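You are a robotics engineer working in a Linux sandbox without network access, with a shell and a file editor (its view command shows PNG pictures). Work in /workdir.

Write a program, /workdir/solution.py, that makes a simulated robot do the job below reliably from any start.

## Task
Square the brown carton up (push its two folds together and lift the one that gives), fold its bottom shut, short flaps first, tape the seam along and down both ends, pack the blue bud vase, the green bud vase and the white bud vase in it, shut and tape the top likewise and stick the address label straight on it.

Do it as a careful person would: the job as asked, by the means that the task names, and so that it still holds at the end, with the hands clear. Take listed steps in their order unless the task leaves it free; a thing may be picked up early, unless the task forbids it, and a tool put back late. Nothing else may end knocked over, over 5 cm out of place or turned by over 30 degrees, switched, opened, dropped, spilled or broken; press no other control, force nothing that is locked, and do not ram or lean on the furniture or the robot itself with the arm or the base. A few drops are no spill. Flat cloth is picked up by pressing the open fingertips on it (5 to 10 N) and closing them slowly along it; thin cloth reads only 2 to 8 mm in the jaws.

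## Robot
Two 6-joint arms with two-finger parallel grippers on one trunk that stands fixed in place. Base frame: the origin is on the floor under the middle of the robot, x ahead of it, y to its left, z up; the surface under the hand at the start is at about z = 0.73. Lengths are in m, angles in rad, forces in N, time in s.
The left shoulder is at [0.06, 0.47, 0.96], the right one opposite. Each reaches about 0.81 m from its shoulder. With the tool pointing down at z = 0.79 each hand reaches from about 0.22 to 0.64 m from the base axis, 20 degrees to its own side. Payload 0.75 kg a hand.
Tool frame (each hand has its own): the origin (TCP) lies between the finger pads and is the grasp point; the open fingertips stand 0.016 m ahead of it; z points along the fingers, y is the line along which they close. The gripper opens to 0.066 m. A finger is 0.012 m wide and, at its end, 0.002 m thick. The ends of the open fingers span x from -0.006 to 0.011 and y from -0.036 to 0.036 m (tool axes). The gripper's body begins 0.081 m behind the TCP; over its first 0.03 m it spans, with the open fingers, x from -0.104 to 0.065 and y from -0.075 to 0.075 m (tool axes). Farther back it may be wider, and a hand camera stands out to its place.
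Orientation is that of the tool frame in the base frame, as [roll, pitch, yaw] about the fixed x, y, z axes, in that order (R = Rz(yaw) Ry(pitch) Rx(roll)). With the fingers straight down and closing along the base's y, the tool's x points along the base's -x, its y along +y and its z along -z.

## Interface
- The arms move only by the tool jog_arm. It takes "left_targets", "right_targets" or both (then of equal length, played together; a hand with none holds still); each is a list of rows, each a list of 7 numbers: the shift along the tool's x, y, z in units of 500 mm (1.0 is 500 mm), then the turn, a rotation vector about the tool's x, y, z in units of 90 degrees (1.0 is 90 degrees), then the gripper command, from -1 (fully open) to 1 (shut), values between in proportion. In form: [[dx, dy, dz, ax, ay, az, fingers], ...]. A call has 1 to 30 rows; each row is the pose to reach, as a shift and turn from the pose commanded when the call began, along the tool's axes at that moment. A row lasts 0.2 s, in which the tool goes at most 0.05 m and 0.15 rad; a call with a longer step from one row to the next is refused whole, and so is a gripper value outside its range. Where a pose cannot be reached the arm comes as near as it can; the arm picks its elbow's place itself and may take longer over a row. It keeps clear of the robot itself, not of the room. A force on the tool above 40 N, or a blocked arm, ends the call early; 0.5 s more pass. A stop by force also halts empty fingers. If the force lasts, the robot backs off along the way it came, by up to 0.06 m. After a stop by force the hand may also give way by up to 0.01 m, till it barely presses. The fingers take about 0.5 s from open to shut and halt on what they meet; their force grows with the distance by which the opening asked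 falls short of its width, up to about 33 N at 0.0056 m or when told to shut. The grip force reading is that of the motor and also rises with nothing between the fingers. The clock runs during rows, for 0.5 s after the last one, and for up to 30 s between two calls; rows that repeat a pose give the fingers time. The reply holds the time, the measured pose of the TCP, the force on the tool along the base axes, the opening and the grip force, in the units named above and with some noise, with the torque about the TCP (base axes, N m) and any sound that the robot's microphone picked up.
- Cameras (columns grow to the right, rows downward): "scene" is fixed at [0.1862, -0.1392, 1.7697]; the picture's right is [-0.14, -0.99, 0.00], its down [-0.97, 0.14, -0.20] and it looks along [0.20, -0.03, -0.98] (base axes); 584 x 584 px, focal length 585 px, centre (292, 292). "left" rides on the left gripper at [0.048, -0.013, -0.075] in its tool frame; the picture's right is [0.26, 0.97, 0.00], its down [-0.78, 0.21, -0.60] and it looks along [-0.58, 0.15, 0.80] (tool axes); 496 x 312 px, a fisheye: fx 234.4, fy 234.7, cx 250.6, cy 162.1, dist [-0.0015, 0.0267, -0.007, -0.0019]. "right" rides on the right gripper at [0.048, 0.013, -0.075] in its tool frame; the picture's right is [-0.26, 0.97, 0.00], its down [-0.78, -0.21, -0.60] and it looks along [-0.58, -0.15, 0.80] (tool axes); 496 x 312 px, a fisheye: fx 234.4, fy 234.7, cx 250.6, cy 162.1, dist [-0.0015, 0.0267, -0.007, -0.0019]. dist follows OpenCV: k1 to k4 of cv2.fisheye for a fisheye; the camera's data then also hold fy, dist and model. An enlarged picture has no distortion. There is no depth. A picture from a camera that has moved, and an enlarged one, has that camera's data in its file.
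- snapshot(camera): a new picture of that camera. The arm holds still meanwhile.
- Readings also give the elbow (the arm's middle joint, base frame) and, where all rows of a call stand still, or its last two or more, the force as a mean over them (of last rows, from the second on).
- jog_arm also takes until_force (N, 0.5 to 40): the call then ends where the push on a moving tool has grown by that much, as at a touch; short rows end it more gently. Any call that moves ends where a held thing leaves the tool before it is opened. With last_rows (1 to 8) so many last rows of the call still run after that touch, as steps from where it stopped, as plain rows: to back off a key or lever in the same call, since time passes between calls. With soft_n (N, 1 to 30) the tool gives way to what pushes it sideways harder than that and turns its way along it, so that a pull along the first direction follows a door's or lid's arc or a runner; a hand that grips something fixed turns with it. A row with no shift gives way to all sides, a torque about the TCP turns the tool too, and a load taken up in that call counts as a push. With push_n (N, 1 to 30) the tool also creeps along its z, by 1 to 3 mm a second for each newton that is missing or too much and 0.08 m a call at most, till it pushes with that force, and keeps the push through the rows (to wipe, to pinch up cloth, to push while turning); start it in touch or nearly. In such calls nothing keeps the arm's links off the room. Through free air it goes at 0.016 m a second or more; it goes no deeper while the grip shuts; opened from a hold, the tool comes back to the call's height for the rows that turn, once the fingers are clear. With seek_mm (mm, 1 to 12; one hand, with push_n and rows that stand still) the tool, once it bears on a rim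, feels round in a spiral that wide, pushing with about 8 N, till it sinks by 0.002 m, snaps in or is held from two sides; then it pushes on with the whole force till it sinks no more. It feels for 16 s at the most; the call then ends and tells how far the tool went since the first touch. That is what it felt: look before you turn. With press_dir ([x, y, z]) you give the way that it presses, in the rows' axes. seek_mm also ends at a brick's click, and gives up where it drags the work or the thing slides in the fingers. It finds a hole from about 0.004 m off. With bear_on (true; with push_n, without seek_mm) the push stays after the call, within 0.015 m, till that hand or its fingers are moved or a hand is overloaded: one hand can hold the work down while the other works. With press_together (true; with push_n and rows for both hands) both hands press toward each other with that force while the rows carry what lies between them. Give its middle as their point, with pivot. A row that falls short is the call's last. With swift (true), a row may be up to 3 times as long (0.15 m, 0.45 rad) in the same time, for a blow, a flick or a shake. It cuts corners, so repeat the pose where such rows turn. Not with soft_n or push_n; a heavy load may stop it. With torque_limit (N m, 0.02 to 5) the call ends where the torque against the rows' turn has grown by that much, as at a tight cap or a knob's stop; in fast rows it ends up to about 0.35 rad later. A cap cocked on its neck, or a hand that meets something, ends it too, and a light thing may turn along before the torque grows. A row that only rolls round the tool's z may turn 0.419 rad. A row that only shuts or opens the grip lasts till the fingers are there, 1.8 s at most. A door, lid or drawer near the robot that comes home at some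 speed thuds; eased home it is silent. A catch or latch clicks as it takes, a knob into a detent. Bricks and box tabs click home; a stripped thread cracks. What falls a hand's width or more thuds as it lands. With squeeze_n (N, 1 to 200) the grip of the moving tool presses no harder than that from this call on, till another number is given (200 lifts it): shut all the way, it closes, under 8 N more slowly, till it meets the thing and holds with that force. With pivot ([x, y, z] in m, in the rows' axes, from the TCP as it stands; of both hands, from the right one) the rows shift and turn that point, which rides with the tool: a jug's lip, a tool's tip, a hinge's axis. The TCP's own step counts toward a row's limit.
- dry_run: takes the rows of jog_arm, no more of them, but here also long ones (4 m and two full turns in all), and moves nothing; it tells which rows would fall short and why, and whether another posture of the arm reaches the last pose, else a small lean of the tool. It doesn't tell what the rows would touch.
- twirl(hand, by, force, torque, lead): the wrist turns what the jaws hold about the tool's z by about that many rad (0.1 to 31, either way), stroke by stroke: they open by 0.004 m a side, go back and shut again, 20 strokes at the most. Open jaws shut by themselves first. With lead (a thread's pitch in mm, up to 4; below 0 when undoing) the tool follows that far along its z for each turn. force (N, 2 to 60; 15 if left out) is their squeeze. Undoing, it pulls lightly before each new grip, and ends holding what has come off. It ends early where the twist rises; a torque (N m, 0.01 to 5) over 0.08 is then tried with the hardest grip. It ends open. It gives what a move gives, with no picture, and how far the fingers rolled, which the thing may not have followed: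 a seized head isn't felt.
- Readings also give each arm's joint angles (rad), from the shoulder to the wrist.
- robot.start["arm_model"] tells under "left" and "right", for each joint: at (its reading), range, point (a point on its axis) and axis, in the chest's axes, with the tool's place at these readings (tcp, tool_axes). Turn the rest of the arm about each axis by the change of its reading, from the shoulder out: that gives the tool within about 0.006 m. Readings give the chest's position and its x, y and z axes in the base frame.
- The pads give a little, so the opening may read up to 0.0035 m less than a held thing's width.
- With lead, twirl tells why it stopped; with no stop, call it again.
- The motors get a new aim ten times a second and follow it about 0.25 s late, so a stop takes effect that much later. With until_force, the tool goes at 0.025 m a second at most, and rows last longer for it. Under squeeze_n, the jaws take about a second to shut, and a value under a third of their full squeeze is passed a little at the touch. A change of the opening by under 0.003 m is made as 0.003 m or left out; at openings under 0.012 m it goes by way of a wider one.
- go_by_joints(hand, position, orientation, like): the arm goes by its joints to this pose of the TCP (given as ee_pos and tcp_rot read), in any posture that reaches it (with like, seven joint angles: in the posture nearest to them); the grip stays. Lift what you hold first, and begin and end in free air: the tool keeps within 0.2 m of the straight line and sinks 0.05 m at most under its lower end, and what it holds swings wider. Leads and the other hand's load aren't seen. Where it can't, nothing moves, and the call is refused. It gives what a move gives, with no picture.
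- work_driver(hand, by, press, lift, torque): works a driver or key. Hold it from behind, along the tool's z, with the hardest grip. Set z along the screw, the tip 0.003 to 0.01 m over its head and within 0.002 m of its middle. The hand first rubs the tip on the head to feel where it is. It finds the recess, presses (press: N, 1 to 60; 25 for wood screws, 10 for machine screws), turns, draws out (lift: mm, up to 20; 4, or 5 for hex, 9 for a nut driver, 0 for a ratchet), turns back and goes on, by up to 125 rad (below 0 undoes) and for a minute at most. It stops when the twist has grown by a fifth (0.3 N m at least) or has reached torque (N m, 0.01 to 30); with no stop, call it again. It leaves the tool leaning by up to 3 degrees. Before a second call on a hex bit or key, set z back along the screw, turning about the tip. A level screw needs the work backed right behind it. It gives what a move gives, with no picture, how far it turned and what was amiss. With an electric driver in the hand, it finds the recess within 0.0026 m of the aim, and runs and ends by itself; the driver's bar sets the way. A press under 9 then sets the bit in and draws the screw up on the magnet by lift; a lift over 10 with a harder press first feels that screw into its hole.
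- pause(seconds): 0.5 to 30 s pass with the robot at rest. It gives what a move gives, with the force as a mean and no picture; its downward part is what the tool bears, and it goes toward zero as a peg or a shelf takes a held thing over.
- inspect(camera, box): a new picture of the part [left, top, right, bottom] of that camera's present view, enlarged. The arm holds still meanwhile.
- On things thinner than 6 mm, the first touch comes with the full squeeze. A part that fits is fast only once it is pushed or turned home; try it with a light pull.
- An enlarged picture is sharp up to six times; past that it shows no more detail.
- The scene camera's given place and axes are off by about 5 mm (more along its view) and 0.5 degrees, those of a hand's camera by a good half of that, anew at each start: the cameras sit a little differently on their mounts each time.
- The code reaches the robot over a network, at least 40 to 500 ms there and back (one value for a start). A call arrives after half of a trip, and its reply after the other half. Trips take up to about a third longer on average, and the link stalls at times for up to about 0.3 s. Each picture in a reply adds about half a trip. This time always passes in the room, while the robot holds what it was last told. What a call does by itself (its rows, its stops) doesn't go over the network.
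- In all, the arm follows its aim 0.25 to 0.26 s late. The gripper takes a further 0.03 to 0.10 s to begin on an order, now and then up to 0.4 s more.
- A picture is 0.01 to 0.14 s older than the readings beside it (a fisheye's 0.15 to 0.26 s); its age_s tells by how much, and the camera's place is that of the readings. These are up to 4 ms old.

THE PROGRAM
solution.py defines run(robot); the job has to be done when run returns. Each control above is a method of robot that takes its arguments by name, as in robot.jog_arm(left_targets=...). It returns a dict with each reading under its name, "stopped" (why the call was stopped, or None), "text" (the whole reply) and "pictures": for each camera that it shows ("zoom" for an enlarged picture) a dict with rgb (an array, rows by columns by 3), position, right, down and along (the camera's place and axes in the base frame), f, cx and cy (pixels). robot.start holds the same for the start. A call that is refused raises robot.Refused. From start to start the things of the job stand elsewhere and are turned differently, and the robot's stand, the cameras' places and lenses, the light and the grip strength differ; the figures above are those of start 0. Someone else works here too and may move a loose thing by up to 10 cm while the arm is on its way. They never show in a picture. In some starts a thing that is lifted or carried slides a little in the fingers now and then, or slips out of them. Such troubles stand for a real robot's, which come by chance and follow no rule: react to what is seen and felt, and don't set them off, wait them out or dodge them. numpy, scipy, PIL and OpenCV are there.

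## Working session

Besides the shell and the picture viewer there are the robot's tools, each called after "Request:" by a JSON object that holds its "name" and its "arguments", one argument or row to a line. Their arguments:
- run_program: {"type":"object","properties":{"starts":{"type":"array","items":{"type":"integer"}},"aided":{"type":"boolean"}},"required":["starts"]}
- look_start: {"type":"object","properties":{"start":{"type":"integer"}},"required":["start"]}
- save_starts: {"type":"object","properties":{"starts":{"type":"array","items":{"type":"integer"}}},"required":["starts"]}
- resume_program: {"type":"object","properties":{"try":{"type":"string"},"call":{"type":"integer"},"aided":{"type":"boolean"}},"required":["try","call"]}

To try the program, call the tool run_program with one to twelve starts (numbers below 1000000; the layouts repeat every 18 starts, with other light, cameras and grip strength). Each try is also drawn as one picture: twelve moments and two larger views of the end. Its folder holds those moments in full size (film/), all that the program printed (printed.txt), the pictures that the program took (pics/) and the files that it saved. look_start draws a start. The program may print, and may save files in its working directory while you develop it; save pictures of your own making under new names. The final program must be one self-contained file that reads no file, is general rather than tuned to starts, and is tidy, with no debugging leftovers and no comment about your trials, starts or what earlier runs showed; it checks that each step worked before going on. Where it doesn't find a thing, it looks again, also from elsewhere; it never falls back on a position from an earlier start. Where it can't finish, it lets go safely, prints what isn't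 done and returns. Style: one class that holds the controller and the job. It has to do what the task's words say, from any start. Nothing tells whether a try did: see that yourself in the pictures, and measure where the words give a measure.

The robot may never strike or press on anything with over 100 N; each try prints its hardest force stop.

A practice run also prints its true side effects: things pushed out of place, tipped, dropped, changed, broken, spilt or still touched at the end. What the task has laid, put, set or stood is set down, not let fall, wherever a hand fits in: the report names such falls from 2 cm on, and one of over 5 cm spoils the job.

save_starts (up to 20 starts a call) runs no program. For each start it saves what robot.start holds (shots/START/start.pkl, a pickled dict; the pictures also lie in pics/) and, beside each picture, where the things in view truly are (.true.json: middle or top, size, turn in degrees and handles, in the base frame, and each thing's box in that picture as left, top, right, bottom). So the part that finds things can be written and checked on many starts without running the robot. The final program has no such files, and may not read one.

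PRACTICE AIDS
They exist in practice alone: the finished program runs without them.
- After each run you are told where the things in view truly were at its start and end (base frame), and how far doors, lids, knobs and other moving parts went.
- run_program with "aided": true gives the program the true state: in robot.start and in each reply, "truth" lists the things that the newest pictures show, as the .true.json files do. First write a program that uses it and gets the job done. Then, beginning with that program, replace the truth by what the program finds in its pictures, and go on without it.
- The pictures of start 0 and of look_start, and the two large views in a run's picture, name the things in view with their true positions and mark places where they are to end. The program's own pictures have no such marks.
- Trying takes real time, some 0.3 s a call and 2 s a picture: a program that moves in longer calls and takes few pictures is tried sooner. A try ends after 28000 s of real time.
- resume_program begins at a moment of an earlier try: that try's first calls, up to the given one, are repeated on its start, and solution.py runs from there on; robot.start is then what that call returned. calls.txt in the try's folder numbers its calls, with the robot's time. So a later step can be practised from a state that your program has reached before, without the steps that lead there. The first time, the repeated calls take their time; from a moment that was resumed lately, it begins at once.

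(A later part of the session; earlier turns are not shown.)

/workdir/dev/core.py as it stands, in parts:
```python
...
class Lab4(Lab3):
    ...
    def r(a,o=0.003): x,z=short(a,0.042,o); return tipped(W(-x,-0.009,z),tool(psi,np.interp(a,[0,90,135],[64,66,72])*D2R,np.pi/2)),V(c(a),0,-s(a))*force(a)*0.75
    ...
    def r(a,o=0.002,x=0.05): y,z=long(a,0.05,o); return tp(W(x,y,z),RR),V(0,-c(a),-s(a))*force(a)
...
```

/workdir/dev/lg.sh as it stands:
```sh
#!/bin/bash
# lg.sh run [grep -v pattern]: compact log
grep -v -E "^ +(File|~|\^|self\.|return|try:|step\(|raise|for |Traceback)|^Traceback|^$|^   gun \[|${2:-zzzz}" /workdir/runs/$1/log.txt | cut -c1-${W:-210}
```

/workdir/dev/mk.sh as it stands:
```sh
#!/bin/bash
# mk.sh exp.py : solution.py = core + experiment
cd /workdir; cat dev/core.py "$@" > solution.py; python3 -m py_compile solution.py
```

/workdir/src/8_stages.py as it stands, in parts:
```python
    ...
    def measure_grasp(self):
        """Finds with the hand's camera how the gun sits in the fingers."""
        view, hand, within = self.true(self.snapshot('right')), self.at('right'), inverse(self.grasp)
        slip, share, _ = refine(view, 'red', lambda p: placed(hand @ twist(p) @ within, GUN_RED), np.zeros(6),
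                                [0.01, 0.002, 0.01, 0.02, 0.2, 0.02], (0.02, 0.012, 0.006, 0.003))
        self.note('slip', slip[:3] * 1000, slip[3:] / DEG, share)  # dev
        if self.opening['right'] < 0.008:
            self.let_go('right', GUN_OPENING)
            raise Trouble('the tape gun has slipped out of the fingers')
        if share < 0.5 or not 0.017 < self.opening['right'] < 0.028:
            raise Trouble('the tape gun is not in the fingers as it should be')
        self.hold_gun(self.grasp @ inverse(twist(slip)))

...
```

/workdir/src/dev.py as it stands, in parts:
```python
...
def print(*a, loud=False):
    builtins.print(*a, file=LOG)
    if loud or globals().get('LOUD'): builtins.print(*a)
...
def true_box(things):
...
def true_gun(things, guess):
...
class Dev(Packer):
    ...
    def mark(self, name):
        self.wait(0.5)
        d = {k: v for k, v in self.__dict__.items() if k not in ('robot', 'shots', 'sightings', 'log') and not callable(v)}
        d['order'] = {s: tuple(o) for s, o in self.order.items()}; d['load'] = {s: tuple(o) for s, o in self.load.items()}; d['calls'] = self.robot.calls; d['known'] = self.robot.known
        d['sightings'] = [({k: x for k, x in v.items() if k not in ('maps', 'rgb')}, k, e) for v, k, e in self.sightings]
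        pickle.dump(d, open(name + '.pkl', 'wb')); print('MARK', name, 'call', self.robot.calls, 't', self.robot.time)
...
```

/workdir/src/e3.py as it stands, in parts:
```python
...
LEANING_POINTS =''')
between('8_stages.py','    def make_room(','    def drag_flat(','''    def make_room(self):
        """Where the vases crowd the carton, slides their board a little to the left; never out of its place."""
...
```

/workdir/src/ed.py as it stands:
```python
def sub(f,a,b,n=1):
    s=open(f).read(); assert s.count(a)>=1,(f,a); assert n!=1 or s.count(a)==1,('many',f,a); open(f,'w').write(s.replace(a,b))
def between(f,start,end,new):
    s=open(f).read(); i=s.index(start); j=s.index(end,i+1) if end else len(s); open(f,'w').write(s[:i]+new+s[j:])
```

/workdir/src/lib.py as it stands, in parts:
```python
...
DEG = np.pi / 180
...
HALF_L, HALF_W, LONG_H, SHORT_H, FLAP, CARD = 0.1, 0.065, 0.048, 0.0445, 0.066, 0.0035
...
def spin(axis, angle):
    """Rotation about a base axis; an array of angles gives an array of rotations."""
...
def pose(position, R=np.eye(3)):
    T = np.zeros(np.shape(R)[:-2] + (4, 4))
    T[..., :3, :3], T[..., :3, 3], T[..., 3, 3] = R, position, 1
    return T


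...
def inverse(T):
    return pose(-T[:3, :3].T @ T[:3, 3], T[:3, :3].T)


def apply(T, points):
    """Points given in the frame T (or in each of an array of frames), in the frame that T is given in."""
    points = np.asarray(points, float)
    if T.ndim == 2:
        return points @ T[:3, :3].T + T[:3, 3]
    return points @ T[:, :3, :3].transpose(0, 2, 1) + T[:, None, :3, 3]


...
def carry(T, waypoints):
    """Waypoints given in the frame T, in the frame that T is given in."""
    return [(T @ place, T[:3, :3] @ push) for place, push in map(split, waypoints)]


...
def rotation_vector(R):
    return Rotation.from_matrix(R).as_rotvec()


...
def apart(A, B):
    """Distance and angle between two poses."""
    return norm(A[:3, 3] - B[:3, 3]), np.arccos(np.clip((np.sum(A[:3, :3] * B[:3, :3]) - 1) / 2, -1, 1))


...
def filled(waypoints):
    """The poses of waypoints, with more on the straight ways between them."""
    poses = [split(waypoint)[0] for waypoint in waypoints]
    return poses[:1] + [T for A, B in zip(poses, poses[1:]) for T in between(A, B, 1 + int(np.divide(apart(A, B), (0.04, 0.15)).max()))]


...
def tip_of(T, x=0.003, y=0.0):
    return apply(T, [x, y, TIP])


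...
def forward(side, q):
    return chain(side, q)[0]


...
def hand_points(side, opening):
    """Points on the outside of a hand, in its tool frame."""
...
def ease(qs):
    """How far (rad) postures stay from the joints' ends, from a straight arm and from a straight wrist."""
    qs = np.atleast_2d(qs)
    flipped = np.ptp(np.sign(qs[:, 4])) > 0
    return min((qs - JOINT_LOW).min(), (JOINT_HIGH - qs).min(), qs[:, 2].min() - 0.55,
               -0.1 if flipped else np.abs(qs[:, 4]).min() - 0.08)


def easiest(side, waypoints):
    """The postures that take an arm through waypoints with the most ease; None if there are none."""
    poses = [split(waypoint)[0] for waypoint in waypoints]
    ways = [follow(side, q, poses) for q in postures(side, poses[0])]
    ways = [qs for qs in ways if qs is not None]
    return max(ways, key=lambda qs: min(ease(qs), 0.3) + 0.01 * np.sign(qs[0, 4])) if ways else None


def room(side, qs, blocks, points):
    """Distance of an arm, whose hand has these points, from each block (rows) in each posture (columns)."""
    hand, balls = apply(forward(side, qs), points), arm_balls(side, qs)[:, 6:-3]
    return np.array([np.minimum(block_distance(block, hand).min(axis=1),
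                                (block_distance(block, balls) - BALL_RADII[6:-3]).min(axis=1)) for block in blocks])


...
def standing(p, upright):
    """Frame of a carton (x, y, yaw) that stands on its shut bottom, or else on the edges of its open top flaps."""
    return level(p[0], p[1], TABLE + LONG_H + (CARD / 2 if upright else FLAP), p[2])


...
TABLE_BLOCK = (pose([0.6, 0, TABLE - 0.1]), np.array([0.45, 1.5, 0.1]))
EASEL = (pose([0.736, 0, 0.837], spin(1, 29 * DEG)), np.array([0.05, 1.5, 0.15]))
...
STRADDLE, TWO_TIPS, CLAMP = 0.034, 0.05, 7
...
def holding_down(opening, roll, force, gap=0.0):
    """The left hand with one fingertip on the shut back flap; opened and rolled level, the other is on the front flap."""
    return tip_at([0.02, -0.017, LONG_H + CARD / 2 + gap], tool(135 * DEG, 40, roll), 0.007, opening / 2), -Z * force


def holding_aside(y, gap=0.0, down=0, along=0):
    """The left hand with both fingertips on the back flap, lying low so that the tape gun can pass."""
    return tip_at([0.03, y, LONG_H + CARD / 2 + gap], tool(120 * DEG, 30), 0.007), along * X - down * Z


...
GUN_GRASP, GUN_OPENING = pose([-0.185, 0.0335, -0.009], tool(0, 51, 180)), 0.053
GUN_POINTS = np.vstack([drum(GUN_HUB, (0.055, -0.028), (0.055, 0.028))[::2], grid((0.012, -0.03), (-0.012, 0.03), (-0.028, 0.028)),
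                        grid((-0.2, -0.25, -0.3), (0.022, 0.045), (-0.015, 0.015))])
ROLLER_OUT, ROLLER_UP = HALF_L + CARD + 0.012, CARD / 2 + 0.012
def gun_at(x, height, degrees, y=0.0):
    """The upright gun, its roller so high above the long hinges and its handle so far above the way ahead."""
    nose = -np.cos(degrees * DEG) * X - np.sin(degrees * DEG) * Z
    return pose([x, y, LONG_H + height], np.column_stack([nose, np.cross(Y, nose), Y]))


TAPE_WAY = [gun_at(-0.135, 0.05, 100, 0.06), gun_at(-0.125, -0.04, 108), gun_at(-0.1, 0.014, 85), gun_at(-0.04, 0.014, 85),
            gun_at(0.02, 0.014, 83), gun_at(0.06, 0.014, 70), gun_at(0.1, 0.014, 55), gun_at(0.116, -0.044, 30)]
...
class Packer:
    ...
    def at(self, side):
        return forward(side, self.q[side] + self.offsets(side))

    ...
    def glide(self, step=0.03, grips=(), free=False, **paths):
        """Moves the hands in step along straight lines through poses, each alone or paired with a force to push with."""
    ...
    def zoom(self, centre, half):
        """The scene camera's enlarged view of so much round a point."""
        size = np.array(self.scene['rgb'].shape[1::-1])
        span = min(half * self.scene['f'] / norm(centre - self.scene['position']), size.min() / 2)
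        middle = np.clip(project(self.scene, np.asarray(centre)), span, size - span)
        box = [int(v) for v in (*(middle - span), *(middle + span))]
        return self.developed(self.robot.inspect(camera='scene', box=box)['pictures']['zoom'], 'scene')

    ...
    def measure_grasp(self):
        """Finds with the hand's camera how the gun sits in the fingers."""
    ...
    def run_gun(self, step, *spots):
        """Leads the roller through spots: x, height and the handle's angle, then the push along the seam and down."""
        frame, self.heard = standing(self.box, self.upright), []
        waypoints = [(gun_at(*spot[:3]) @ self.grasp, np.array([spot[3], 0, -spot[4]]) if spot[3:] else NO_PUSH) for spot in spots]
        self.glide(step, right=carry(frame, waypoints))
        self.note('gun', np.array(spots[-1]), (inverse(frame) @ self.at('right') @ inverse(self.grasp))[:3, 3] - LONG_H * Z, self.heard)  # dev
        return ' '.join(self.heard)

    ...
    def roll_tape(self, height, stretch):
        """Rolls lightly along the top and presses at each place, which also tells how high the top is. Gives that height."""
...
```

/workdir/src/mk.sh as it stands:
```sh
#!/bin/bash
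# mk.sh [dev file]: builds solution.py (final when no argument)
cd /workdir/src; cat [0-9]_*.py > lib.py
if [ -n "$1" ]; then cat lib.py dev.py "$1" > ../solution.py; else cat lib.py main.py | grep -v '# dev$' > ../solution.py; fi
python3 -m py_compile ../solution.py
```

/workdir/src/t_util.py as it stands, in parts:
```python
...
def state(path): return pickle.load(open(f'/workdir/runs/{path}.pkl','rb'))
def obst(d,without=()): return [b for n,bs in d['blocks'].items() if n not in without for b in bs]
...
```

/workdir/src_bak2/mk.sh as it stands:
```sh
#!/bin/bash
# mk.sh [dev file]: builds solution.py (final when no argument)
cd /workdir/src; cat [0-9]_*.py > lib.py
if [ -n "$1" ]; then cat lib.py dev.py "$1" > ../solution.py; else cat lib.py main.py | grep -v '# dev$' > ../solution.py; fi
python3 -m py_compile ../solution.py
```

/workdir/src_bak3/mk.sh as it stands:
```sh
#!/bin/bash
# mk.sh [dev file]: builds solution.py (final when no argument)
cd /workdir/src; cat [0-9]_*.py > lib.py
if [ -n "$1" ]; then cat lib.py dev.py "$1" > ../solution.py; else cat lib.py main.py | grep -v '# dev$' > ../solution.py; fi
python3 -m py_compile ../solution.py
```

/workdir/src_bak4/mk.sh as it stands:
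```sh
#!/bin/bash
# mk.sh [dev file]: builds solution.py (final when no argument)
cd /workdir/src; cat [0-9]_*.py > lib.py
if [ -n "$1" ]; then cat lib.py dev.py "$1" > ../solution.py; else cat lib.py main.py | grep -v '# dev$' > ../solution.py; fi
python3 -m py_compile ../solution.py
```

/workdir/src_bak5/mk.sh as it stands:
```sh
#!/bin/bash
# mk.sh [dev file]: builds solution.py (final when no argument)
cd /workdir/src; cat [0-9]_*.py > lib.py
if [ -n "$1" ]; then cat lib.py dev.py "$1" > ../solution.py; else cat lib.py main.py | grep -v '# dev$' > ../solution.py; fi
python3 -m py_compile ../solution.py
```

Request:
{"name": "resume_program", "arguments": {
  "try": "104_start4007",
  "call": 323,
  "aided": true
}}

```text
start 4007: the program ran to its end; ended at 612 s after 97 calls; force stops 0; side effects: parcel back bottom is still touched; parcel front bottom is still touched; parcel gun is still touched; picture: runs/105_start4007/film.png
truly, at the start (base frame, m): brown carton middle [0.388, -0.334, 0.732], turned -63.0 degrees; bud vase middle [0.373, 0.011, 0.777], turned -93.0 degrees; brown carton inside top [0.351, -0.353, 0.798], turned -63.0 degrees; bud vase middle [0.371, 0.107, 0.777], turned -93.0 degrees; bud vase middle [0.29, 0.058, 0.777], turned -93.0 degrees; address label middle [0.477, -0.059, 0.805], turned -80.0 degrees; brown carton left bottom flap middle [0.303, -0.338, 0.738], turned to 0.0 degrees (shut 90.0, open 0.0); brown carton front bottom flap middle [0.316, -0.371, 0.732], turned to 0.0 degrees (shut 90.0, open 0.0); brown carton left wall middle [0.372, -0.302, 0.738], turned to 2.0 degrees (shut 90.0, open 0.0); brown carton back bottom flap middle [0.376, -0.486, 0.74], turned to 0.0 degrees (shut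 90.0, open 0.0); brown carton back wall middle [0.448, -0.449, 0.74], turned to 178.0 degrees (shut 90.0, open 0.0); vase board middle [0.333, 0.061, 0.736], turned 87.0 degrees; brown carton left top flap middle [0.441, -0.267, 0.738], turned to 0.0 degrees (shut 90.0, open 0.0); brown carton front top flap middle [0.46, -0.296, 0.732], turned to 0.0 degrees (shut 90.0, open 0.0); brown carton back top flap middle [0.52, -0.412, 0.74], turned to 0.0 degrees (shut 90.0, open 0.0); label feeder middle [0.508, -0.054, 0.767], turned -80.0 degrees
truly, at the end (base frame, m): brown carton middle [0.347, -0.255, 0.844], turned -37.0 degrees; bud vase middle [0.376, 0.052, 0.777], turned -93.0 degrees; brown carton inside top [0.387, -0.202, 0.886], turned -37.0 degrees; bud vase middle [0.374, 0.149, 0.777], turned -93.0 degrees; bud vase middle [0.293, 0.1, 0.777], turned -93.0 degrees; address label middle [0.477, -0.059, 0.805], turned -80.0 degrees; brown carton left bottom flap middle [0.333, -0.162, 0.888], turned to 90.6 degrees (shut 90.0, open 0.0); brown carton back bottom flap middle [0.41, -0.177, 0.892], turned to 90.4 degrees (shut 90.0, open 0.0); brown carton front bottom flap middle [0.367, -0.229, 0.892], turned to 90.3 degrees (shut 90.0, open 0.0); red tape gun middle [0.549, -0.32, 0.979], turned 145.0 degrees; brown carton left wall middle [0.307, -0.141, 0.844], turned to 88.7 degrees (shut 90.0, open 0.0); brown carton back wall middle [0.429, -0.15, 0.844], turned to 91.3 degrees (shut 90.0, open 0.0); brown carton right bottom flap middle [0.443, -0.244, 0.887], turned to 91.1 degrees (shut 90.0, open 0.0); brown carton left top flap middle [0.312, -0.146, 0.767], turned to 11.2 degrees (shut 90.0, open 0.0); brown carton right wall middle [0.47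, -0.264, 0.844], turned to 88.7 degrees (shut 90.0, open 0.0); brown carton back top flap middle [0.431, -0.148, 0.763], turned to -5.8 degrees (shut 90.0, open 0.0)
truly, parts that move: brown carton left bottom flap turns from 90 (shut) to 0 (open) degrees: 0 at the start, 0 to 141.4 on the way, 90.6 at the end; brown carton front bottom flap turns from 90 (shut) to 0 (open) degrees: 0 at the start, -22.8 to 90.4 on the way, 90.3 at the end; brown carton left wall turns from 90 (shut) to 0 (open) degrees: 2 at the start, 2 to 135.1 on the way, 88.7 at the end; brown carton back bottom flap turns from 90 (shut) to 0 (open) degrees: 0 at the start, -26.6 to 90.4 on the way, 90.4 at the end; brown carton back wall turns from 90 (shut) to 0 (open) degrees: 178 at the start, 45 to 178 on the way, 91.3 at the end; brown carton left top flap turns from 90 (shut) to 0 (open) degrees: 0 at the start, 0 to 24.4 on the way, 11.2 at the end; brown carton front top flap turns from 90 (shut) to 0 (open) degrees: 0 at the start, 0 to 2.2 on the way, 1.3 at the end; brown carton back top flap turns from 90 (shut) to 0 (open) degrees: 0 at the start, -17 to 0 on the way, -5.8 at the end
end 611.4 calls 420 real 70 step 5
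```

```bash
cd /workdir; W=230 dev/lg.sh 105_start4007 | tail -26; grep -c . runs/105_start4007/log.txt; grep "   gun \[" runs/105_start4007/log.txt | grep rip
```

```text
   still [0.667 3.307] [-1.267 -0.749  0.     0.     0.     0.   ] 0.8181818181818182
   slip [1.412 0.472 3.027] [-0.089 -0.058  0.177] 0.926829268292683
MARK wall call 389 t 594.9
  start box [-0.8 -2.7 -0. ] [0.1 0.  0.4] roller true [-131.9   -2.3  -35.9] slip [-1.   0.7 -0.1] op 0.0218 L [43.2  5.  53.7] FL [-1.  1. 13.] FR [-17. -13.  -2.] 
bbf=90.4 btf=-5.8 bw=91.3 fbf=90.3 lbf=90.6 ltf=11.3 lw=88.7 rbf=91.1 rw=88.7
  clear box [-0.8 -2.7 -0. ] [0.1 0.  0.4] roller true [-125.4   -2.8  -39.2] slip [-1.1  0.9 -0.5] op 0.0218 L [43.5  5.  53.4] FL [-0.  0. 12.] FR [-17. -13.  -2.] 
  touch box [-0.8 -2.7 -0. ] [0.1 0.  0.4] roller true [-116.9   -3.5  -39.8] slip [-1.1  0.8 -0.2] op 0.0218 L [43.5  5.  53.4] FL [-2.  0. 12.] FR [-18. -13.  -2.] 
  press 6 box [-0.8 -2.7 -0. ] [0.1 0.  0.4] roller true [-113.8   -0.1  -44.3] slip [-1.6  0.8  0.7] op 0.0221 L [43.5  5.  53.4] FL [-1.  1. 12.] FR [-18. -12.  -3.] 
bbf=90.4 btf=-5.8 bw=91.3 fbf=90.3 lbf=90.6 ltf=11.3 lw=88.7 rbf=91.1 rw=88.7
  clear box [-0.8 -2.7 -0. ] [0.1 0.  0.4] roller true [-126.3   -3.1  -36.9] slip [-1.   0.8  0.6] op 0.0218 L [43.5  5.  53.4] FL [-1.  1. 12.] FR [15. 11. -8.] 
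  touch box [-0.8 -2.7 -0. ] [0.1 0.  0.4] roller true [-118.9   -3.9  -36.7] slip [-1.3  0.7  0.8] op 0.0218 L [43.5  5.  53.4] FL [-1. -1. 12.] FR [-17. -12.  -2.] 
  press 7 box [-0.7 -2.8 -0. ] [0.1 0.  0.3] roller true [-114.6   -1.5  -42.4] slip [0.9 0.8 1.9] op 0.0221 L [43.5  5.  53.4] FL [-2.  1. 12.] FR [-18. -13.  -3.] 
bbf=90.4 btf=-5.8 bw=91.3 fbf=90.3 lbf=90.6 ltf=11.3 lw=88.7 rbf=91.1 rw=88.7
  clear box [-0.8 -2.7 -0. ] [0.1 0.  0.4] roller true [-126.1   -2.9  -34.3] slip [-1.   0.9  1.1] op 0.0218 L [43.5  5.  53.4] FL [-1.  1. 12.] FR [13. 12. -8.] 
  touch box [-0.8 -2.7 -0. ] [0.1 0.  0.4] roller true [-117.1   -3.6  -32.9] slip [-1.1  0.8  0.7] op 0.0218 L [43.5  5.  53.4] FL [-1.  1. 13.] FR [-17. -12.  -1.] 
  press 7 box [-0.7 -2.7 -0. ] [ 0.2 -0.   0.3] roller true [-115.    -1.8  -38.7] slip [0.9 0.8 2.2] op 0.0221 L [43.5  5.  53.4] FL [-0.  1. 12.] FR [-15. -12.  -4.] 
bbf=90.4 btf=-5.8 bw=91.3 fbf=90.3 lbf=90.6 ltf=11.3 lw=88.7 rbf=91.1 rw=88.7
  clear box [-0.7 -2.7 -0. ] [ 0.2 -0.   0.3] roller true [-127.6   -2.9  -31.7] slip [-1.1  0.9  1. ] op 0.0218 L [43.5  5.  53.4] FL [-1.  0. 12.] FR [14. 11. -9.] 
  touch box [-0.7 -2.7 -0. ] [ 0.2 -0.   0.3] roller true [-118.8   -3.   -30. ] slip [-1.2  0.6  0.7] op 0.0218 L [43.5  5.  53.4] FL [-0.  1. 12.] FR [-17. -13.  -1.] 
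  press 8 box [-0.7 -2.7 -0. ] [ 0.2 -0.   0.3] roller true [-114.9   -3.1  -36. ] slip [0.9 1.  3. ] op 0.0224 L [43.5  5.  53.4] FL [-0. -1. 12.] FR [-16. -10.  -3.] 
bbf=90.4 btf=-5.8 bw=91.3 fbf=90.3 lbf=90.6 ltf=11.2 lw=88.7 rbf=91.1 rw=88.7
  clear box [-0.7 -2.7 -0. ] [ 0.2 -0.   0.3] roller true [-126.4   -2.7  -28.4] slip [-1.   0.8  0.8] op 0.0218 L [43.5  5.  53.4] FL [ 1.  0. 11.] FR [14. 12. -9.] 
  touch box [-0.7 -2.7 -0. ] [ 0.2 -0.   0.3] roller true [-119.7   -2.7  -28.8] slip [-1.3  0.9  1.3] op 0.0218 L [43.5  5.  53.4] FL [-1.  0. 12.] FR [-16. -12.  -0.] 
  press 10 box [-0.5 -2.6 -0. ] [ 0.1 -0.   0.3] roller true [-115.4   -0.3  -37.7] slip [-0.8  0.8  4.7] op 0.0230 L [43.5  5.  53.4] FL [-0. -0. 13.] FR [-19. -13.  -2.] 
bbf=90.4 btf=-5.8 bw=91.3 fbf=90.3 lbf=90.6 ltf=11.2 lw=88.7 rbf=91.1 rw=88.7
end 611.4 calls 420 real 70 step 5
54
```

```bash
cd /workdir/src; grep -n -A22 "^def work_margins" 5_moves.py; grep -n -A10 "^def ease\|^def easiest\|^def leeway\|^def within_reach" 1_base.py 5_moves.py | grep -v '^--' | cut -d- -f3- | head -60; grep -n "EASEL" 2_models.py; cat > t43.py <<'E'
from t_util import *
import lib
for run in ['104_start4006','104_start4007','104_start4008','104_start4009','101_start4002','101_start4003']:
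    d=state(run+'/m5'); site=d['site']; print(run,site[:2],site[2]/DEG)
    for up in (False,True):
        F=standing(site,up); out=[]
        for a in (108,118,128,138,148):
            way=[F@T@GUN_GRASP for T in [gun_at(-0.135,0.05,100,0.06),gun_at(-0.13,-0.04,a)]+TAPE_WAY[2:]]
            qs=easiest('right',filled(way))
            if qs is None: out.append((a,None)); continue
            T=way[1]; q=qs[np.argmin([apart(forward('right',q),T)[0]+apart(forward('right',q),T)[1] for q in qs])]
            pts=np.vstack([hand_points('right',0.02),apply(inverse(GUN_GRASP),GUN_POINTS)])
            out.append((a,round(float(ease(q[None])),2),round(float(room('right',q[None],[EASEL,TABLE_BLOCK],pts).min()),3),round(float(room('right',q[None],obst(d,['carton','easel','gun']),pts).min()),3)))
        print('  ',up,out)
        out=[]
        for a in (30,22,15,8,0):
            way=[F@T@GUN_GRASP for T in TAPE_WAY[:-1]+[gun_at(0.125,-0.034,a)]]
            qs=easiest('right',filled(way))
            if qs is None: out.append((a,None)); continue
            q=qs[-1]
            out.append((a,round(float(ease(q[None])),2),round(float(room('right',q[None],[EASEL,TABLE_BLOCK],pts).min()),3),round(float(room('right',q[None],obst(d,['carton','easel','gun']),pts).min()),3)))
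        print('     near',out)
E
python3 t43.py
```

```text
295:def work_margins(site, blocks, edge):
296-    """Yields the margins (m) that the work on the standing carton would have at a site, with the table's edge at x = edge."""
297-    frames = [standing(site, upright) for upright in (True, False)]
298-    yield 0.03 - 0.03 * norm(site[:2] - WORK_SITE[:2]) - 0.005 * abs(site[2] - WORK_SITE[2])
299-    yield apply(frames[0], [HALF_L, HALF_W, 0])[0] - edge + 0.03
300-    yield spare(apply(frames[0], CARTON_ROOM), blocks)
301-    for side in SIDES:
302-        for k, way in enumerate(WORK_POSES[side], 1):
303-            for frame in frames[:1] if k == len(WORK_POSES[side]) else frames:
304-                yield leeway(side, carry(frame, way), STRADDLE, blocks)
305-
306-
307-def plan_work(blocks, edge):
308-    ranges = np.arange(0.37, 0.45, 0.015), np.arange(-0.26, -0.15, 0.015), np.arange(130, 165, 6) * DEG
309-    return best_site(ranges, WORK_SITE, lambda site: work_margins(site, blocks, edge))
310-
311-
312-# Vases. A vase's frame lies in its foot, x toward the heading of the hand that holds it.
313-
314-NECK_OPENING = 0.046
315-VASE_POINTS = drum(0 * Z, (VASE_RADIUS, 0), (VASE_RADIUS, 0.03))[::2]
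316-# Where the vases go: close round the middle, so that the short flaps can be bent down past them. With each: the hand's
317-# heading and pitches, for its camera to stay inside the flaps, and the side from which the vase is slid into place.
1_base.py:192:def within_reach(side, T):
    """A pose, drawn toward the shoulder if it lies a little beyond the arm's reach."""
    wrist = T[:3, 3] - HAND * T[:3, 2] - SHOULDER[side]
    return shifted(T, -unit(wrist) * np.clip(norm(wrist) - 0.598, 0, 0.025))


def give(side, q, force, load):
    """How far the soft joints yield to the arm's weight, to a push with that force and to a load (mass, centre)."""
    T, elbow, wrist, axes = chain(side, q)
    pivots = np.array([SHOULDER[side], SHOULDER[side], elbow, wrist, wrist, wrist])
    upper, fore, hand = elbow - SHOULDER[side], wrist - elbow, T[:3, 3] - wrist
1_base.py:261:def ease(qs):
    """How far (rad) postures stay from the joints' ends, from a straight arm and from a straight wrist."""
    qs = np.atleast_2d(qs)
    flipped = np.ptp(np.sign(qs[:, 4])) > 0
    return min((qs - JOINT_LOW).min(), (JOINT_HIGH - qs).min(), qs[:, 2].min() - 0.55,
               -0.1 if flipped else np.abs(qs[:, 4]).min() - 0.08)


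1_base.py:269:def easiest(side, waypoints):
    """The postures that take an arm through waypoints with the most ease; None if there are none."""
    poses = [split(waypoint)[0] for waypoint in waypoints]
    ways = [follow(side, q, poses) for q in postures(side, poses[0])]
    ways = [qs for qs in ways if qs is not None]
    return max(ways, key=lambda qs: min(ease(qs), 0.3) + 0.01 * np.sign(qs[0, 4])) if ways else None


def room(side, qs, blocks, points):
    """Distance of an arm, whose hand has these points, from each block (rows) in each posture (columns)."""
    hand, balls = apply(forward(side, qs), points), arm_balls(side, qs)[:, 6:-3]
5_moves.py:30:def leeway(side, poses, opening, blocks):
    """How much an arm has to spare along poses, among the blocks and in its joints (a radian counts as 0.1 m)."""
    qs = easiest(side, poses)
    if qs is None:
        return -1.0
    return min(0.1 * ease(qs), room(side, qs, blocks, hand_points(side, opening)).min())


def best_of(candidates, margins):
    """The candidate whose least margin is the greatest, and that margin."""
    best = (None, -np.inf)
104_start4006 [ 0.4  -0.17] 142.0
   False [(108, 0.85, 0.078, 0.13), (118, 0.7, 0.062, 0.12), (128, 0.54, 0.047, 0.11), (138, 0.37, 0.031, 0.101), (148, 0.19, 0.002, 0.095)]
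     near [(30, 0.82, 0.112, 0.085), (22, 0.7, 0.112, 0.082), (15, 0.6, 0.113, 0.056), (8, 0.5, 0.114, 0.03), (0, 0.38, 0.1, -0.0)]
   True [(108, 0.77, 0.037, 0.124), (118, 0.62, 0.031, 0.115), (128, 0.46, 0.016, 0.106), (138, 0.28, -0.0, 0.098), (148, 0.08, -0.029, 0.093)]
     near [(30, 0.68, 0.047, 0.048), (22, 0.56, 0.048, 0.018), (15, 0.45, 0.049, -0.008), (8, 0.34, 0.05, -0.035), (0, 0.21, 0.052, -0.065)]
104_start4007 [ 0.39 -0.21] 144.0
   False [(108, 0.85, 0.083, 0.13), (118, 0.69, 0.066, 0.119), (128, 0.52, 0.051, 0.109), (138, 0.34, 0.035, 0.099), (148, 0.15, 0.003, 0.092)]
     near [(30, 0.95, 0.112, 0.075), (22, 0.83, 0.112, 0.072), (15, 0.72, 0.113, 0.056), (8, 0.61, 0.114, 0.03), (0, 0.48, 0.109, -0.0)]
   True [(108, 0.78, 0.037, 0.125), (118, 0.61, 0.033, 0.114), (128, 0.44, 0.02, 0.104), (138, 0.25, 0.004, 0.096), (148, 0.04, -0.029, 0.091)]
     near [(30, 0.8, 0.047, 0.038), (22, 0.67, 0.048, 0.018), (15, 0.55, 0.049, -0.008), (8, 0.43, 0.05, -0.035), (0, 0.3, 0.052, -0.065)]
104_start4008 [ 0.39 -0.22] 144.0
   False [(108, 0.85, 0.083, 0.121), (118, 0.69, 0.066, 0.119), (128, 0.52, 0.051, 0.108), (138, 0.34, 0.035, 0.099), (148, 0.14, 0.003, 0.092)]
     near [(30, 0.95, 0.112, 0.075), (22, 0.85, 0.112, 0.072), (15, 0.74, 0.113, 0.056), (8, 0.63, 0.114, 0.03), (0, 0.5, 0.109, -0.0)]
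   True [(108, 0.77, 0.037, 0.115), (118, 0.61, 0.033, 0.114), (128, 0.44, 0.02, 0.104), (138, 0.24, 0.004, 0.095), (148, 0.03, -0.029, 0.09)]
     near [(30, 0.82, 0.047, 0.038), (22, 0.69, 0.048, 0.018), (15, 0.57, 0.049, -0.008), (8, 0.45, 0.05, -0.035), (0, 0.31, 0.052, -0.065)]
104_start4009 [ 0.4  -0.17] 142.0
   False [(108, 0.85, 0.078, 0.13), (118, 0.7, 0.062, 0.12), (128, 0.54, 0.047, 0.11), (138, 0.37, 0.031, 0.101), (148, 0.19, 0.002, 0.095)]
     near [(30, 0.82, 0.112, 0.085), (22, 0.7, 0.112, 0.082), (15, 0.6, 0.113, 0.056), (8, 0.5, 0.114, 0.03), (0, 0.38, 0.1, -0.0)]
   True [(108, 0.77, 0.037, 0.124), (118, 0.62, 0.031, 0.115), (128, 0.46, 0.016, 0.106), (138, 0.28, -0.0, 0.098), (148, 0.08, -0.029, 0.093)]
     near [(30, 0.68, 0.047, 0.048), (22, 0.56, 0.048, 0.018), (15, 0.45, 0.049, -0.008), (8, 0.34, 0.05, -0.035), (0, 0.21, 0.052, -0.065)]
101_start4002 [ 0.4  -0.17] 142.0
   False [(108, 0.85, 0.078, 0.13), (118, 0.7, 0.062, 0.12), (128, 0.54, 0.047, 0.11), (138, 0.37, 0.031, 0.101), (148, 0.19, 0.002, 0.095)]
     near [(30, 0.82, 0.112, 0.085), (22, 0.7, 0.112, 0.082), (15, 0.6, 0.113, 0.056), (8, 0.5, 0.114, 0.03), (0, 0.38, 0.1, -0.0)]
   True [(108, 0.77, 0.037, 0.124), (118, 0.62, 0.031, 0.115), (128, 0.46, 0.016, 0.106), (138, 0.28, -0.0, 0.098), (148, 0.08, -0.029, 0.093)]
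     near [(30, 0.68, 0.047, 0.048), (22, 0.56, 0.048, 0.018), (15, 0.45, 0.049, -0.008), (8, 0.34, 0.05, -0.035), (0, 0.21, 0.052, -0.065)]
101_start4003 [ 0.395 -0.21 ] 144.0
   False [(108, 0.84, 0.078, 0.129), (118, 0.67, 0.062, 0.118), (128, 0.5, 0.046, 0.107), (138, 0.32, 0.031, 0.098), (148, 0.09, -0.002, 0.092)]
     near [(30, 0.95, 0.112, 0.079), (22, 0.83, 0.112, 0.076), (15, 0.72, 0.113, 0.056), (8, 0.61, 0.114, 0.03), (0, 0.48, 0.106, -0.0)]
   True [(108, 0.76, 0.037, 0.124), (118, 0.6, 0.031, 0.113), (128, 0.42, 0.015, 0.103), (138, 0.23, -0.0, 0.095), (148, 0.0, -0.033, 0.091)]
     near [(30, 0.8, 0.047, 0.042), (22, 0.67, 0.048, 0.018), (15, 0.55, 0.049, -0.008), (8, 0.43, 0.05, -0.035), (0, 0.3, 0.052, -0.065)]
```

```bash
cd /workdir/src; cat > x/wlib.py <<'E'
def probe(J,tag):
    J.zoom(standing(J.box,J.upright)[:3,3]+0.08*Z,0.3)
    B=true_box(J.robot.things); F=standing(J.box,J.upright)
    G0=J.at('right')@inverse(J.grasp); G=true_gun(J.robot.things,G0)
    Bs=B@pose(0*Z,spin(0,np.pi*(B[2,2]<0))); Bs=Bs@pose(0*Z,spin(2,np.pi*(Bs[:3,0]@F[:3,0]<0)))
    D=inverse(F)@Bs; r=J.robot.last
    print(' ',tag,'box',np.round(D[:3,3]*1000,1),np.round(rotation_vector(D[:3,:3])/DEG,1),'roller',np.round((apply(inverse(Bs),G[:3,3])-LONG_H*Z)*1000,1),'slip',np.round(rotation_vector((inverse(G0)@G)[:3,:3])/DEG,1),'op %.4f %.0f'%(J.opening['right'],r['right_grasp_force']),
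      'L',np.round(apply(inverse(F),tip_of(J.at('left')))*1000)[:2],J.heard)
E
cat x/wlib.py - > x/w2.py <<'E'
STATE='105_start4007/wall'
def experiment(J):
    frame=standing(J.box,J.upright); A=124
    clear,touch=-ROLLER_OUT-0.009,-ROLLER_OUT
    for height in (-0.036,-0.02,-0.006):
      for force in (6,8,10):
        J.run_gun(0.005,(clear,height,A),(touch,height,A))
        h=J.run_gun(0.005,(touch,height,A,force,force/2)); probe(J,'press %d'%force)
        if 'rip' in h: break
      J.run_gun(0.005,(clear,height,A))
    J.run_gun(0.008, (clear, ROLLER_UP + 0.011, 110), (-0.09, ROLLER_UP + 0.011, 88), (-0.09, ROLLER_UP + 0.003, 85))
    self=J
    self.measure_grasp()
    height = self.roll_tape(ROLLER_UP - 0.001, [(-0.09, 85), (-0.05, 85), (-0.01, 85)])
    self.measure_grasp()
    self.glide(left=carry(frame, [holding_down(TWO_TIPS, 0, 0, 0.025)]))
    self.glide(0.02, {'left': 0.016}, left=carry(frame, [holding_aside(-0.053, 0.025)]))
    self.glide(0.008, left=carry(frame, [holding_aside(-0.053), holding_aside(-0.053, 0, 12)]))
    height = self.roll_tape(height, [(0.022, 82), (0.054, 70), (0.083, 59)])
    self.measure_grasp()
    self.run_gun(0.006, (0.095, height, 55, 2, 3), (0.1, height + 0.008, 50), (ROLLER_OUT + 0.008, height + 0.002, 40))
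    self.glide(0.008, left=carry(frame, [holding_aside(*spot) for spot in ((-0.053,), (-0.053, 0.015), (-0.028, 0.015), (-0.028,))]))
    self.glide(left=carry(frame, [holding_aside(-0.028, 0, 14), holding_aside(-0.028, 0, 14, 2)]))
    J.mark('near'); probe(J,'start')
    clear, touch = ROLLER_OUT + 0.008, ROLLER_OUT
    for spot in ((-0.01, 32), (-0.021, 31), (-0.032, 30)):
        for force in (8, 10, 12):
            pressed = (touch, *spot, -force, force / 2)
            self.run_gun(0.006, (clear, *spot), (touch, *spot)); probe(J,'touch')
            h=self.run_gun(0.006,pressed, pressed, pressed); probe(J,'press %d'%force)
            h+=self.run_gun(0.006,(touch, *spot), (clear, *spot))
            if 'rip' in h: break
E
./mk.sh x/w2.py
```

```text
(no output)
```

Request:
{"name": "resume_program", "arguments": {
  "try": "105_start4007",
  "call": 389,
  "aided": true
}}

```text
start 4007: the program ran to its end; ended at 698 s after 93 calls; force stops 0; side effects: parcel back bottom is still touched; parcel gun is still touched; picture: runs/106_start4007/film.png
truly, at the start (base frame, m): brown carton middle [0.388, -0.334, 0.732], turned -63.0 degrees; bud vase middle [0.373, 0.011, 0.777], turned -93.0 degrees; brown carton inside top [0.351, -0.353, 0.798], turned -63.0 degrees; bud vase middle [0.371, 0.107, 0.777], turned -93.0 degrees; bud vase middle [0.29, 0.058, 0.777], turned -93.0 degrees; address label middle [0.477, -0.059, 0.805], turned -80.0 degrees; brown carton left bottom flap middle [0.303, -0.338, 0.738], turned to 0.0 degrees (shut 90.0, open 0.0); brown carton front bottom flap middle [0.316, -0.371, 0.732], turned to 0.0 degrees (shut 90.0, open 0.0); brown carton left wall middle [0.372, -0.302, 0.738], turned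 to 2.0 degrees (shut 90.0, open 0.0); brown carton back bottom flap middle [0.376, -0.486, 0.74], turned to 0.0 degrees (shut 90.0, open 0.0); brown carton back wall middle [0.448, -0.449, 0.74], turned to 178.0 degrees (shut 90.0, open 0.0); vase board middle [0.333, 0.061, 0.736], turned 87.0 degrees; brown carton left top flap middle [0.441, -0.267, 0.738], turned to 0.0 degrees (shut 90.0, open 0.0); brown carton front top flap middle [0.46, -0.296, 0.732], turned to 0.0 degrees (shut 90.0, open 0.0); brown carton back top flap middle [0.52, -0.412, 0.74], turned to 0.0 degrees (shut 90.0, open 0.0); label feeder middle [0.508, -0.054, 0.767], turned -80.0 degrees
truly, at the end (base frame, m): brown carton middle [0.347, -0.256, 0.844], turned -37.0 degrees; bud vase middle [0.376, 0.052, 0.777], turned -93.0 degrees; brown carton inside top [0.387, -0.202, 0.886], turned -37.0 degrees; bud vase middle [0.374, 0.149, 0.777], turned -93.0 degrees; bud vase middle [0.293, 0.1, 0.777], turned -93.0 degrees; address label middle [0.477, -0.059, 0.805], turned -80.0 degrees; brown carton back bottom flap middle [0.409, -0.177, 0.892], turned to 90.4 degrees (shut 90.0, open 0.0); brown carton left bottom flap middle [0.333, -0.162, 0.888], turned to 90.6 degrees (shut 90.0, open 0.0); red tape gun middle [0.207, -0.069, 0.97], turned -39.0 degrees; brown carton front bottom flap middle [0.367, -0.229, 0.892], turned to 90.2 degrees (shut 90.0, open 0.0); brown carton back wall middle [0.429, -0.151, 0.844], turned to 91.4 degrees (shut 90.0, open 0.0); brown carton left wall middle [0.307, -0.142, 0.844], turned to 88.6 degrees (shut 90.0, open 0.0); brown carton right bottom flap middle [0.443, -0.244, 0.887], turned to 91.1 degrees (shut 90.0, open 0.0); brown carton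 left top flap middle [0.312, -0.146, 0.767], turned to 11.1 degrees (shut 90.0, open 0.0); brown carton back top flap middle [0.431, -0.148, 0.762], turned to -6.5 degrees (shut 90.0, open 0.0); brown carton right wall middle [0.469, -0.264, 0.844], turned to 88.6 degrees (shut 90.0, open 0.0)
truly, parts that move: brown carton left bottom flap turns from 90 (shut) to 0 (open) degrees: 0 at the start, 0 to 90.9 on the way, 90.6 at the end; brown carton front bottom flap turns from 90 (shut) to 0 (open) degrees: 0 at the start, -10.3 to 90.4 on the way, 90.2 at the end; brown carton left wall turns from 90 (shut) to 0 (open) degrees: 2 at the start, 2 to 88.7 on the way, 88.6 at the end; brown carton back bottom flap turns from 90 (shut) to 0 (open) degrees: 0 at the start, -12.2 to 90.4 on the way, 90.4 at the end; brown carton back wall turns from 90 (shut) to 0 (open) degrees: 178 at the start, 91.3 to 178 on the way, 91.4 at the end; brown carton left top flap turns from 90 (shut) to 0 (open) degrees: 0 at the start, 0 to 11.3 on the way, 11.1 at the end; brown carton front top flap turns from 90 (shut) to 0 (open) degrees: 0 at the start, 0 to 1.3 on the way, 1.3 at the end; brown carton back top flap turns from 90 (shut) to 0 (open) degrees: 0 at the start, -7.1 to 0 on the way, -6.5 at the end
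end 697.9 calls 482 real 74 step 5
```

```bash
cd /workdir; W=230 dev/lg.sh 106_start4007 | tail -36;  grep "   gun \[" runs/106_start4007/log.txt | grep "rip\|snap"
```

```text
  press 6 box [-0.7 -2.8 -0. ] [0.1 0.  0.3] roller [-115.8   -1.2  -36.6] slip [0.6 0.2 1.1] op 0.0221 21 L [44.  5.] ['heard: rip']
  press 6 box [-0.7 -2.8 -0. ] [0.1 0.  0.3] roller [-115.4    1.4  -23.2] slip [-0.  -0.   1.2] op 0.0221 21 L [44.  5.] []
  press 8 box [-0.7 -2.7 -0. ] [ 0.2 -0.   0.3] roller [-115.5    3.2  -24.7] slip [-0.4 -0.1  2.1] op 0.0221 21 L [44.  5.] []
  press 10 box [-0.5 -2.6 -0. ] [ 0.1 -0.   0.3] roller [-115.6    4.5  -30.6] slip [-0.9 -0.3  3.9] op 0.0227 21 L [44.  5.] []
  press 6 box [-0.4 -2.5 -0. ] [0.1 0.  0.4] roller [-116.     1.   -12.1] slip [-0.1  0.3  2.5] op 0.0221 21 L [44.  5.] []
  press 8 box [-0.4 -2.5 -0. ] [0.1 0.  0.4] roller [-115.7    3.7  -13.8] slip [-0.7 -0.1  2.7] op 0.0224 21 L [44.  5.] ['heard: rip']
   slip [-0.334  0.137 -1.199] [ 0.051  1.021 -0.091] 0.926829268292683
   slip [ 0.168  0.27  -0.083] [-0.019  0.038  0.032] 0.9512195121951219
   slip [ 0.424 -0.481 -0.07 ] [ 0.083 -0.706 -0.195] 1.0
MARK near call 436 t 656.0
  start box [-0.8 -1.9 -0.2] [0.2 0.1 0.4] roller [127.7  -4.8  17. ] slip [-0.3  0.9  0.2] op 0.0218 21 L [ 33. -22.] []
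  touch box [-0.8 -1.9 -0.2] [0.2 0.1 0.4] roller [117.8  -0.7  -6.9] slip [-0.7  0.7 -0. ] op 0.0218 21 L [ 33. -22.] []
  press 8 box [-0.8 -1.9 -0.1] [ 0.2 -0.   0.4] roller [116.7   5.5 -22.4] slip [ 0.8  0.5 -4.4] op 0.0227 21 L [ 33. -22.] []
  touch box [-0.8 -1.9 -0.2] [0.2 0.1 0.4] roller [127.3  -1.9 -16.3] slip [ 0.6  0.5 -4.4] op 0.0227 21 L [ 33. -22.] []
  press 10 box [-0.8 -1.9 -0.1] [ 0.2 -0.   0.4] roller [117.    6.4 -24.8] slip [ 0.8  0.3 -5.8] op 0.0234 21 L [ 34. -21.] []
  touch box [-0.8 -1.9 -0.2] [0.2 0.1 0.4] roller [130.9  -1.1 -21.4] slip [ 0.6  0.5 -5.9] op 0.0234 21 L [ 35. -21.] []
  press 12 box [-0.8 -1.9 -0.1] [ 0.2 -0.   0.4] roller [117.7  11.  -29.8] slip [ 3.3 -0.8 -7.2] op 0.0237 21 L [ 35. -21.] []
  touch box [-0.8 -1.9 -0.2] [0.2 0.1 0.4] roller [134.8  -1.  -36.1] slip [ 3.5 -0.5 -7.3] op 0.0234 21 L [ 35. -21.] []
  press 8 box [-0.8 -1.9 -0.2] [0.2 0.1 0.4] roller [119.8   6.3 -38.6] slip [ 3.1 -0.6 -6.9] op 0.0234 21 L [ 35. -21.] []
  touch box [-0.8 -1.9 -0.2] [0.2 0.1 0.4] roller [132.4  -0.8 -35.5] slip [ 3.6 -0.6 -7. ] op 0.0234 21 L [ 35. -21.] []
  press 10 box [-0.8 -1.9 -0.1] [ 0.2 -0.   0.4] roller [117.6   8.  -39.3] slip [ 3.  -0.5 -7.1] op 0.0234 20 L [ 35. -21.] []
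  touch box [-0.8 -1.9 -0.2] [0.2 0.1 0.4] roller [133.4  -0.2 -35.3] slip [ 3.6 -0.8 -6.9] op 0.0234 22 L [ 35. -21.] []
  press 12 box [-0.8 -1.9 -0.1] [ 0.2 -0.   0.4] roller [117.1  10.6 -40.5] slip [ 4.3 -1.  -6.9] op 0.0234 21 L [ 35. -21.] []
  touch box [-0.8 -1.9 -0.2] [0.2 0.1 0.4] roller [133.   -0.3 -46.6] slip [ 3.6 -0.5 -7.1] op 0.0234 21 L [ 35. -21.] []
  press 8 box [-0.8 -1.9 -0.2] [0.2 0.1 0.4] roller [118.2   7.4 -48.2] slip [ 4.1 -0.8 -6.9] op 0.0234 21 L [ 35. -21.] []
  touch box [-0.8 -1.9 -0.2] [0.2 0.1 0.4] roller [133.   -0.3 -46.6] slip [ 3.5 -0.7 -7.1] op 0.0234 21 L [ 35. -21.] []
  press 10 box [-0.8 -1.9 -0.2] [0.2 0.1 0.4] roller [118.    8.9 -50.6] slip [ 4.4 -0.9 -7.2] op 0.0234 21 L [ 35. -21.] []
  touch box [-0.8 -1.9 -0.2] [0.2 0.1 0.4] roller [133.8   1.7 -47.1] slip [ 4.1 -1.2 -7. ] op 0.0234 21 L [ 35. -21.] []
  press 12 box [-0.8 -1.8 -0.1] [ 0.1 -0.   0.3] roller [117.2  10.5 -52.4] slip [ 4.3 -1.  -7. ] op 0.0234 21 L [ 35. -21.] []
end 697.9 calls 482 real 74 step 5
   gun [ -0.116  -0.036 124.      6.      3.   ] [-0.11   0.    -0.036] ['heard: rip']
   gun [ -0.116  -0.006 124.      8.      4.   ] [-0.107  0.003 -0.008] ['heard: rip']
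   gun [-0.09   0.013 85.     0.     6.   ] [-0.091  0.001  0.013] ['heard: rip']
   gun [-0.05   0.013 85.     0.     6.   ] [-0.049  0.     0.013] ['heard: rip']
   gun [-0.01   0.013 85.     0.     6.   ] [-0.009  0.001  0.013] ['heard: rip']
   gun [ 0.022  0.013 82.     0.     6.   ] [0.023 0.001 0.012] ['heard: rip']
   gun [ 0.054  0.012 70.     0.     6.   ] [ 0.053 -0.001  0.012] ['heard: rip']
   gun [ 0.083  0.012 59.     0.     6.   ] [ 0.082 -0.001  0.012] ['heard: rip']
```

```bash
cd /workdir/src
python3 - <<'E'
from ed import *
sub('8_stages.py',"[0.01, 0.002, 0.01, 0.02, 0.2, 0.02], (0.02, 0.012, 0.006, 0.003))","[0.01, 0.002, 0.01, 0.04, 0.2, 0.12], (0.02, 0.012, 0.006, 0.003))")
E
grep -n -A32 "^def refine" 3_vision.py; cat x/wlib.py - > x/w3.py <<'E'
STATE='106_start4007/near'
def experiment(J):
    self=J
    clear, touch = ROLLER_OUT + 0.008, ROLLER_OUT
    for spot in ((-0.01, 32), (-0.032, 30)):
        self.run_gun(0.006, (clear, *spot), (touch, *spot)); probe(J,'touch')
        for force in (6, 7, 8, 10, 12):
            pressed = (touch, *spot, -force, force / 2)
            h=self.run_gun(0.006,pressed, pressed); probe(J,'press %d'%force)
            self.measure_grasp(); probe(J,'   measured')
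            if 'rip' in h: break
        self.run_gun(0.006,(touch, *spot), (clear, *spot)); probe(J,'clear')
    self.run_gun(0.012, (0.19, 0.0365, 45)); probe(J,'away'); self.measure_grasp(); probe(J,'   measured')
E
./mk.sh x/w3.py
```

```text
130:def refine(views, tint, shape, guess, spread, reaches=(0.012, 0.006, 0.003)):
131-    """Fits a shape's numbers to its outline in the views. Gives them, the share of the outline that fits and its spots."""
132-    guess, spread = np.asarray(guess, float), np.asarray(spread, float)
133-    p = guess
134-    for reach in reaches:
135-        edges = [find_edges(view, tint, shape(p), reach) for view in views]
136-
137-        def errors(numbers):
138-            corners = np.vstack(shape(numbers))
139-            return np.concatenate([edge_errors(view, corners, found) for view, found in zip(views, edges)])
140-
141-        def misfit(numbers):
142-            return np.concatenate([250 * reach * softened(errors(numbers) / (250 * reach)), 3 * (numbers - guess) / spread])
143-
144-        p = least_squares(misfit, p, x_scale=spread, max_nfev=12).x
145-    hits = int(np.sum(np.abs(errors(p)) < 2))
146-    return p, hits / max(1, sum(found['seen'] for found in edges)), hits
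147-
148-
149-def seek(views, tint, shape, guess, reach, turns, cell=0.004):
150-    """Tries a shape at every place within reach of a guess (x, y, yaw, ...) and every turn; gives the best and its score."""
151-    guess = np.asarray(guess, float)
152-    corners = np.vstack(shape(guess))
153-    height, band = corners[:, 2].mean(), max(3, round(0.02 / cell)) | 1
154-    half = int((1.5 * norm(corners[:, :2] - guess[:2]).max() + 0.03) / cell)
155-    slack = int(reach / cell)
156-    axis = np.arange(-half - slack, half + slack + 1) * cell
157-    plane = np.stack(np.broadcast_arrays(guess[0] + axis, guess[1] + axis[:, None], height), axis=-1)
158-    images = [np.nan_to_num(2 * sample(view['maps'][tint], project(view, plane)) - 1) for view in views]
159-    best = (-np.inf, guess)
160-    for turn in turns:
161-        p = guess + turn * (np.arange(len(guess)) == 2)
162-        score, solids = 0, shape(p)
```

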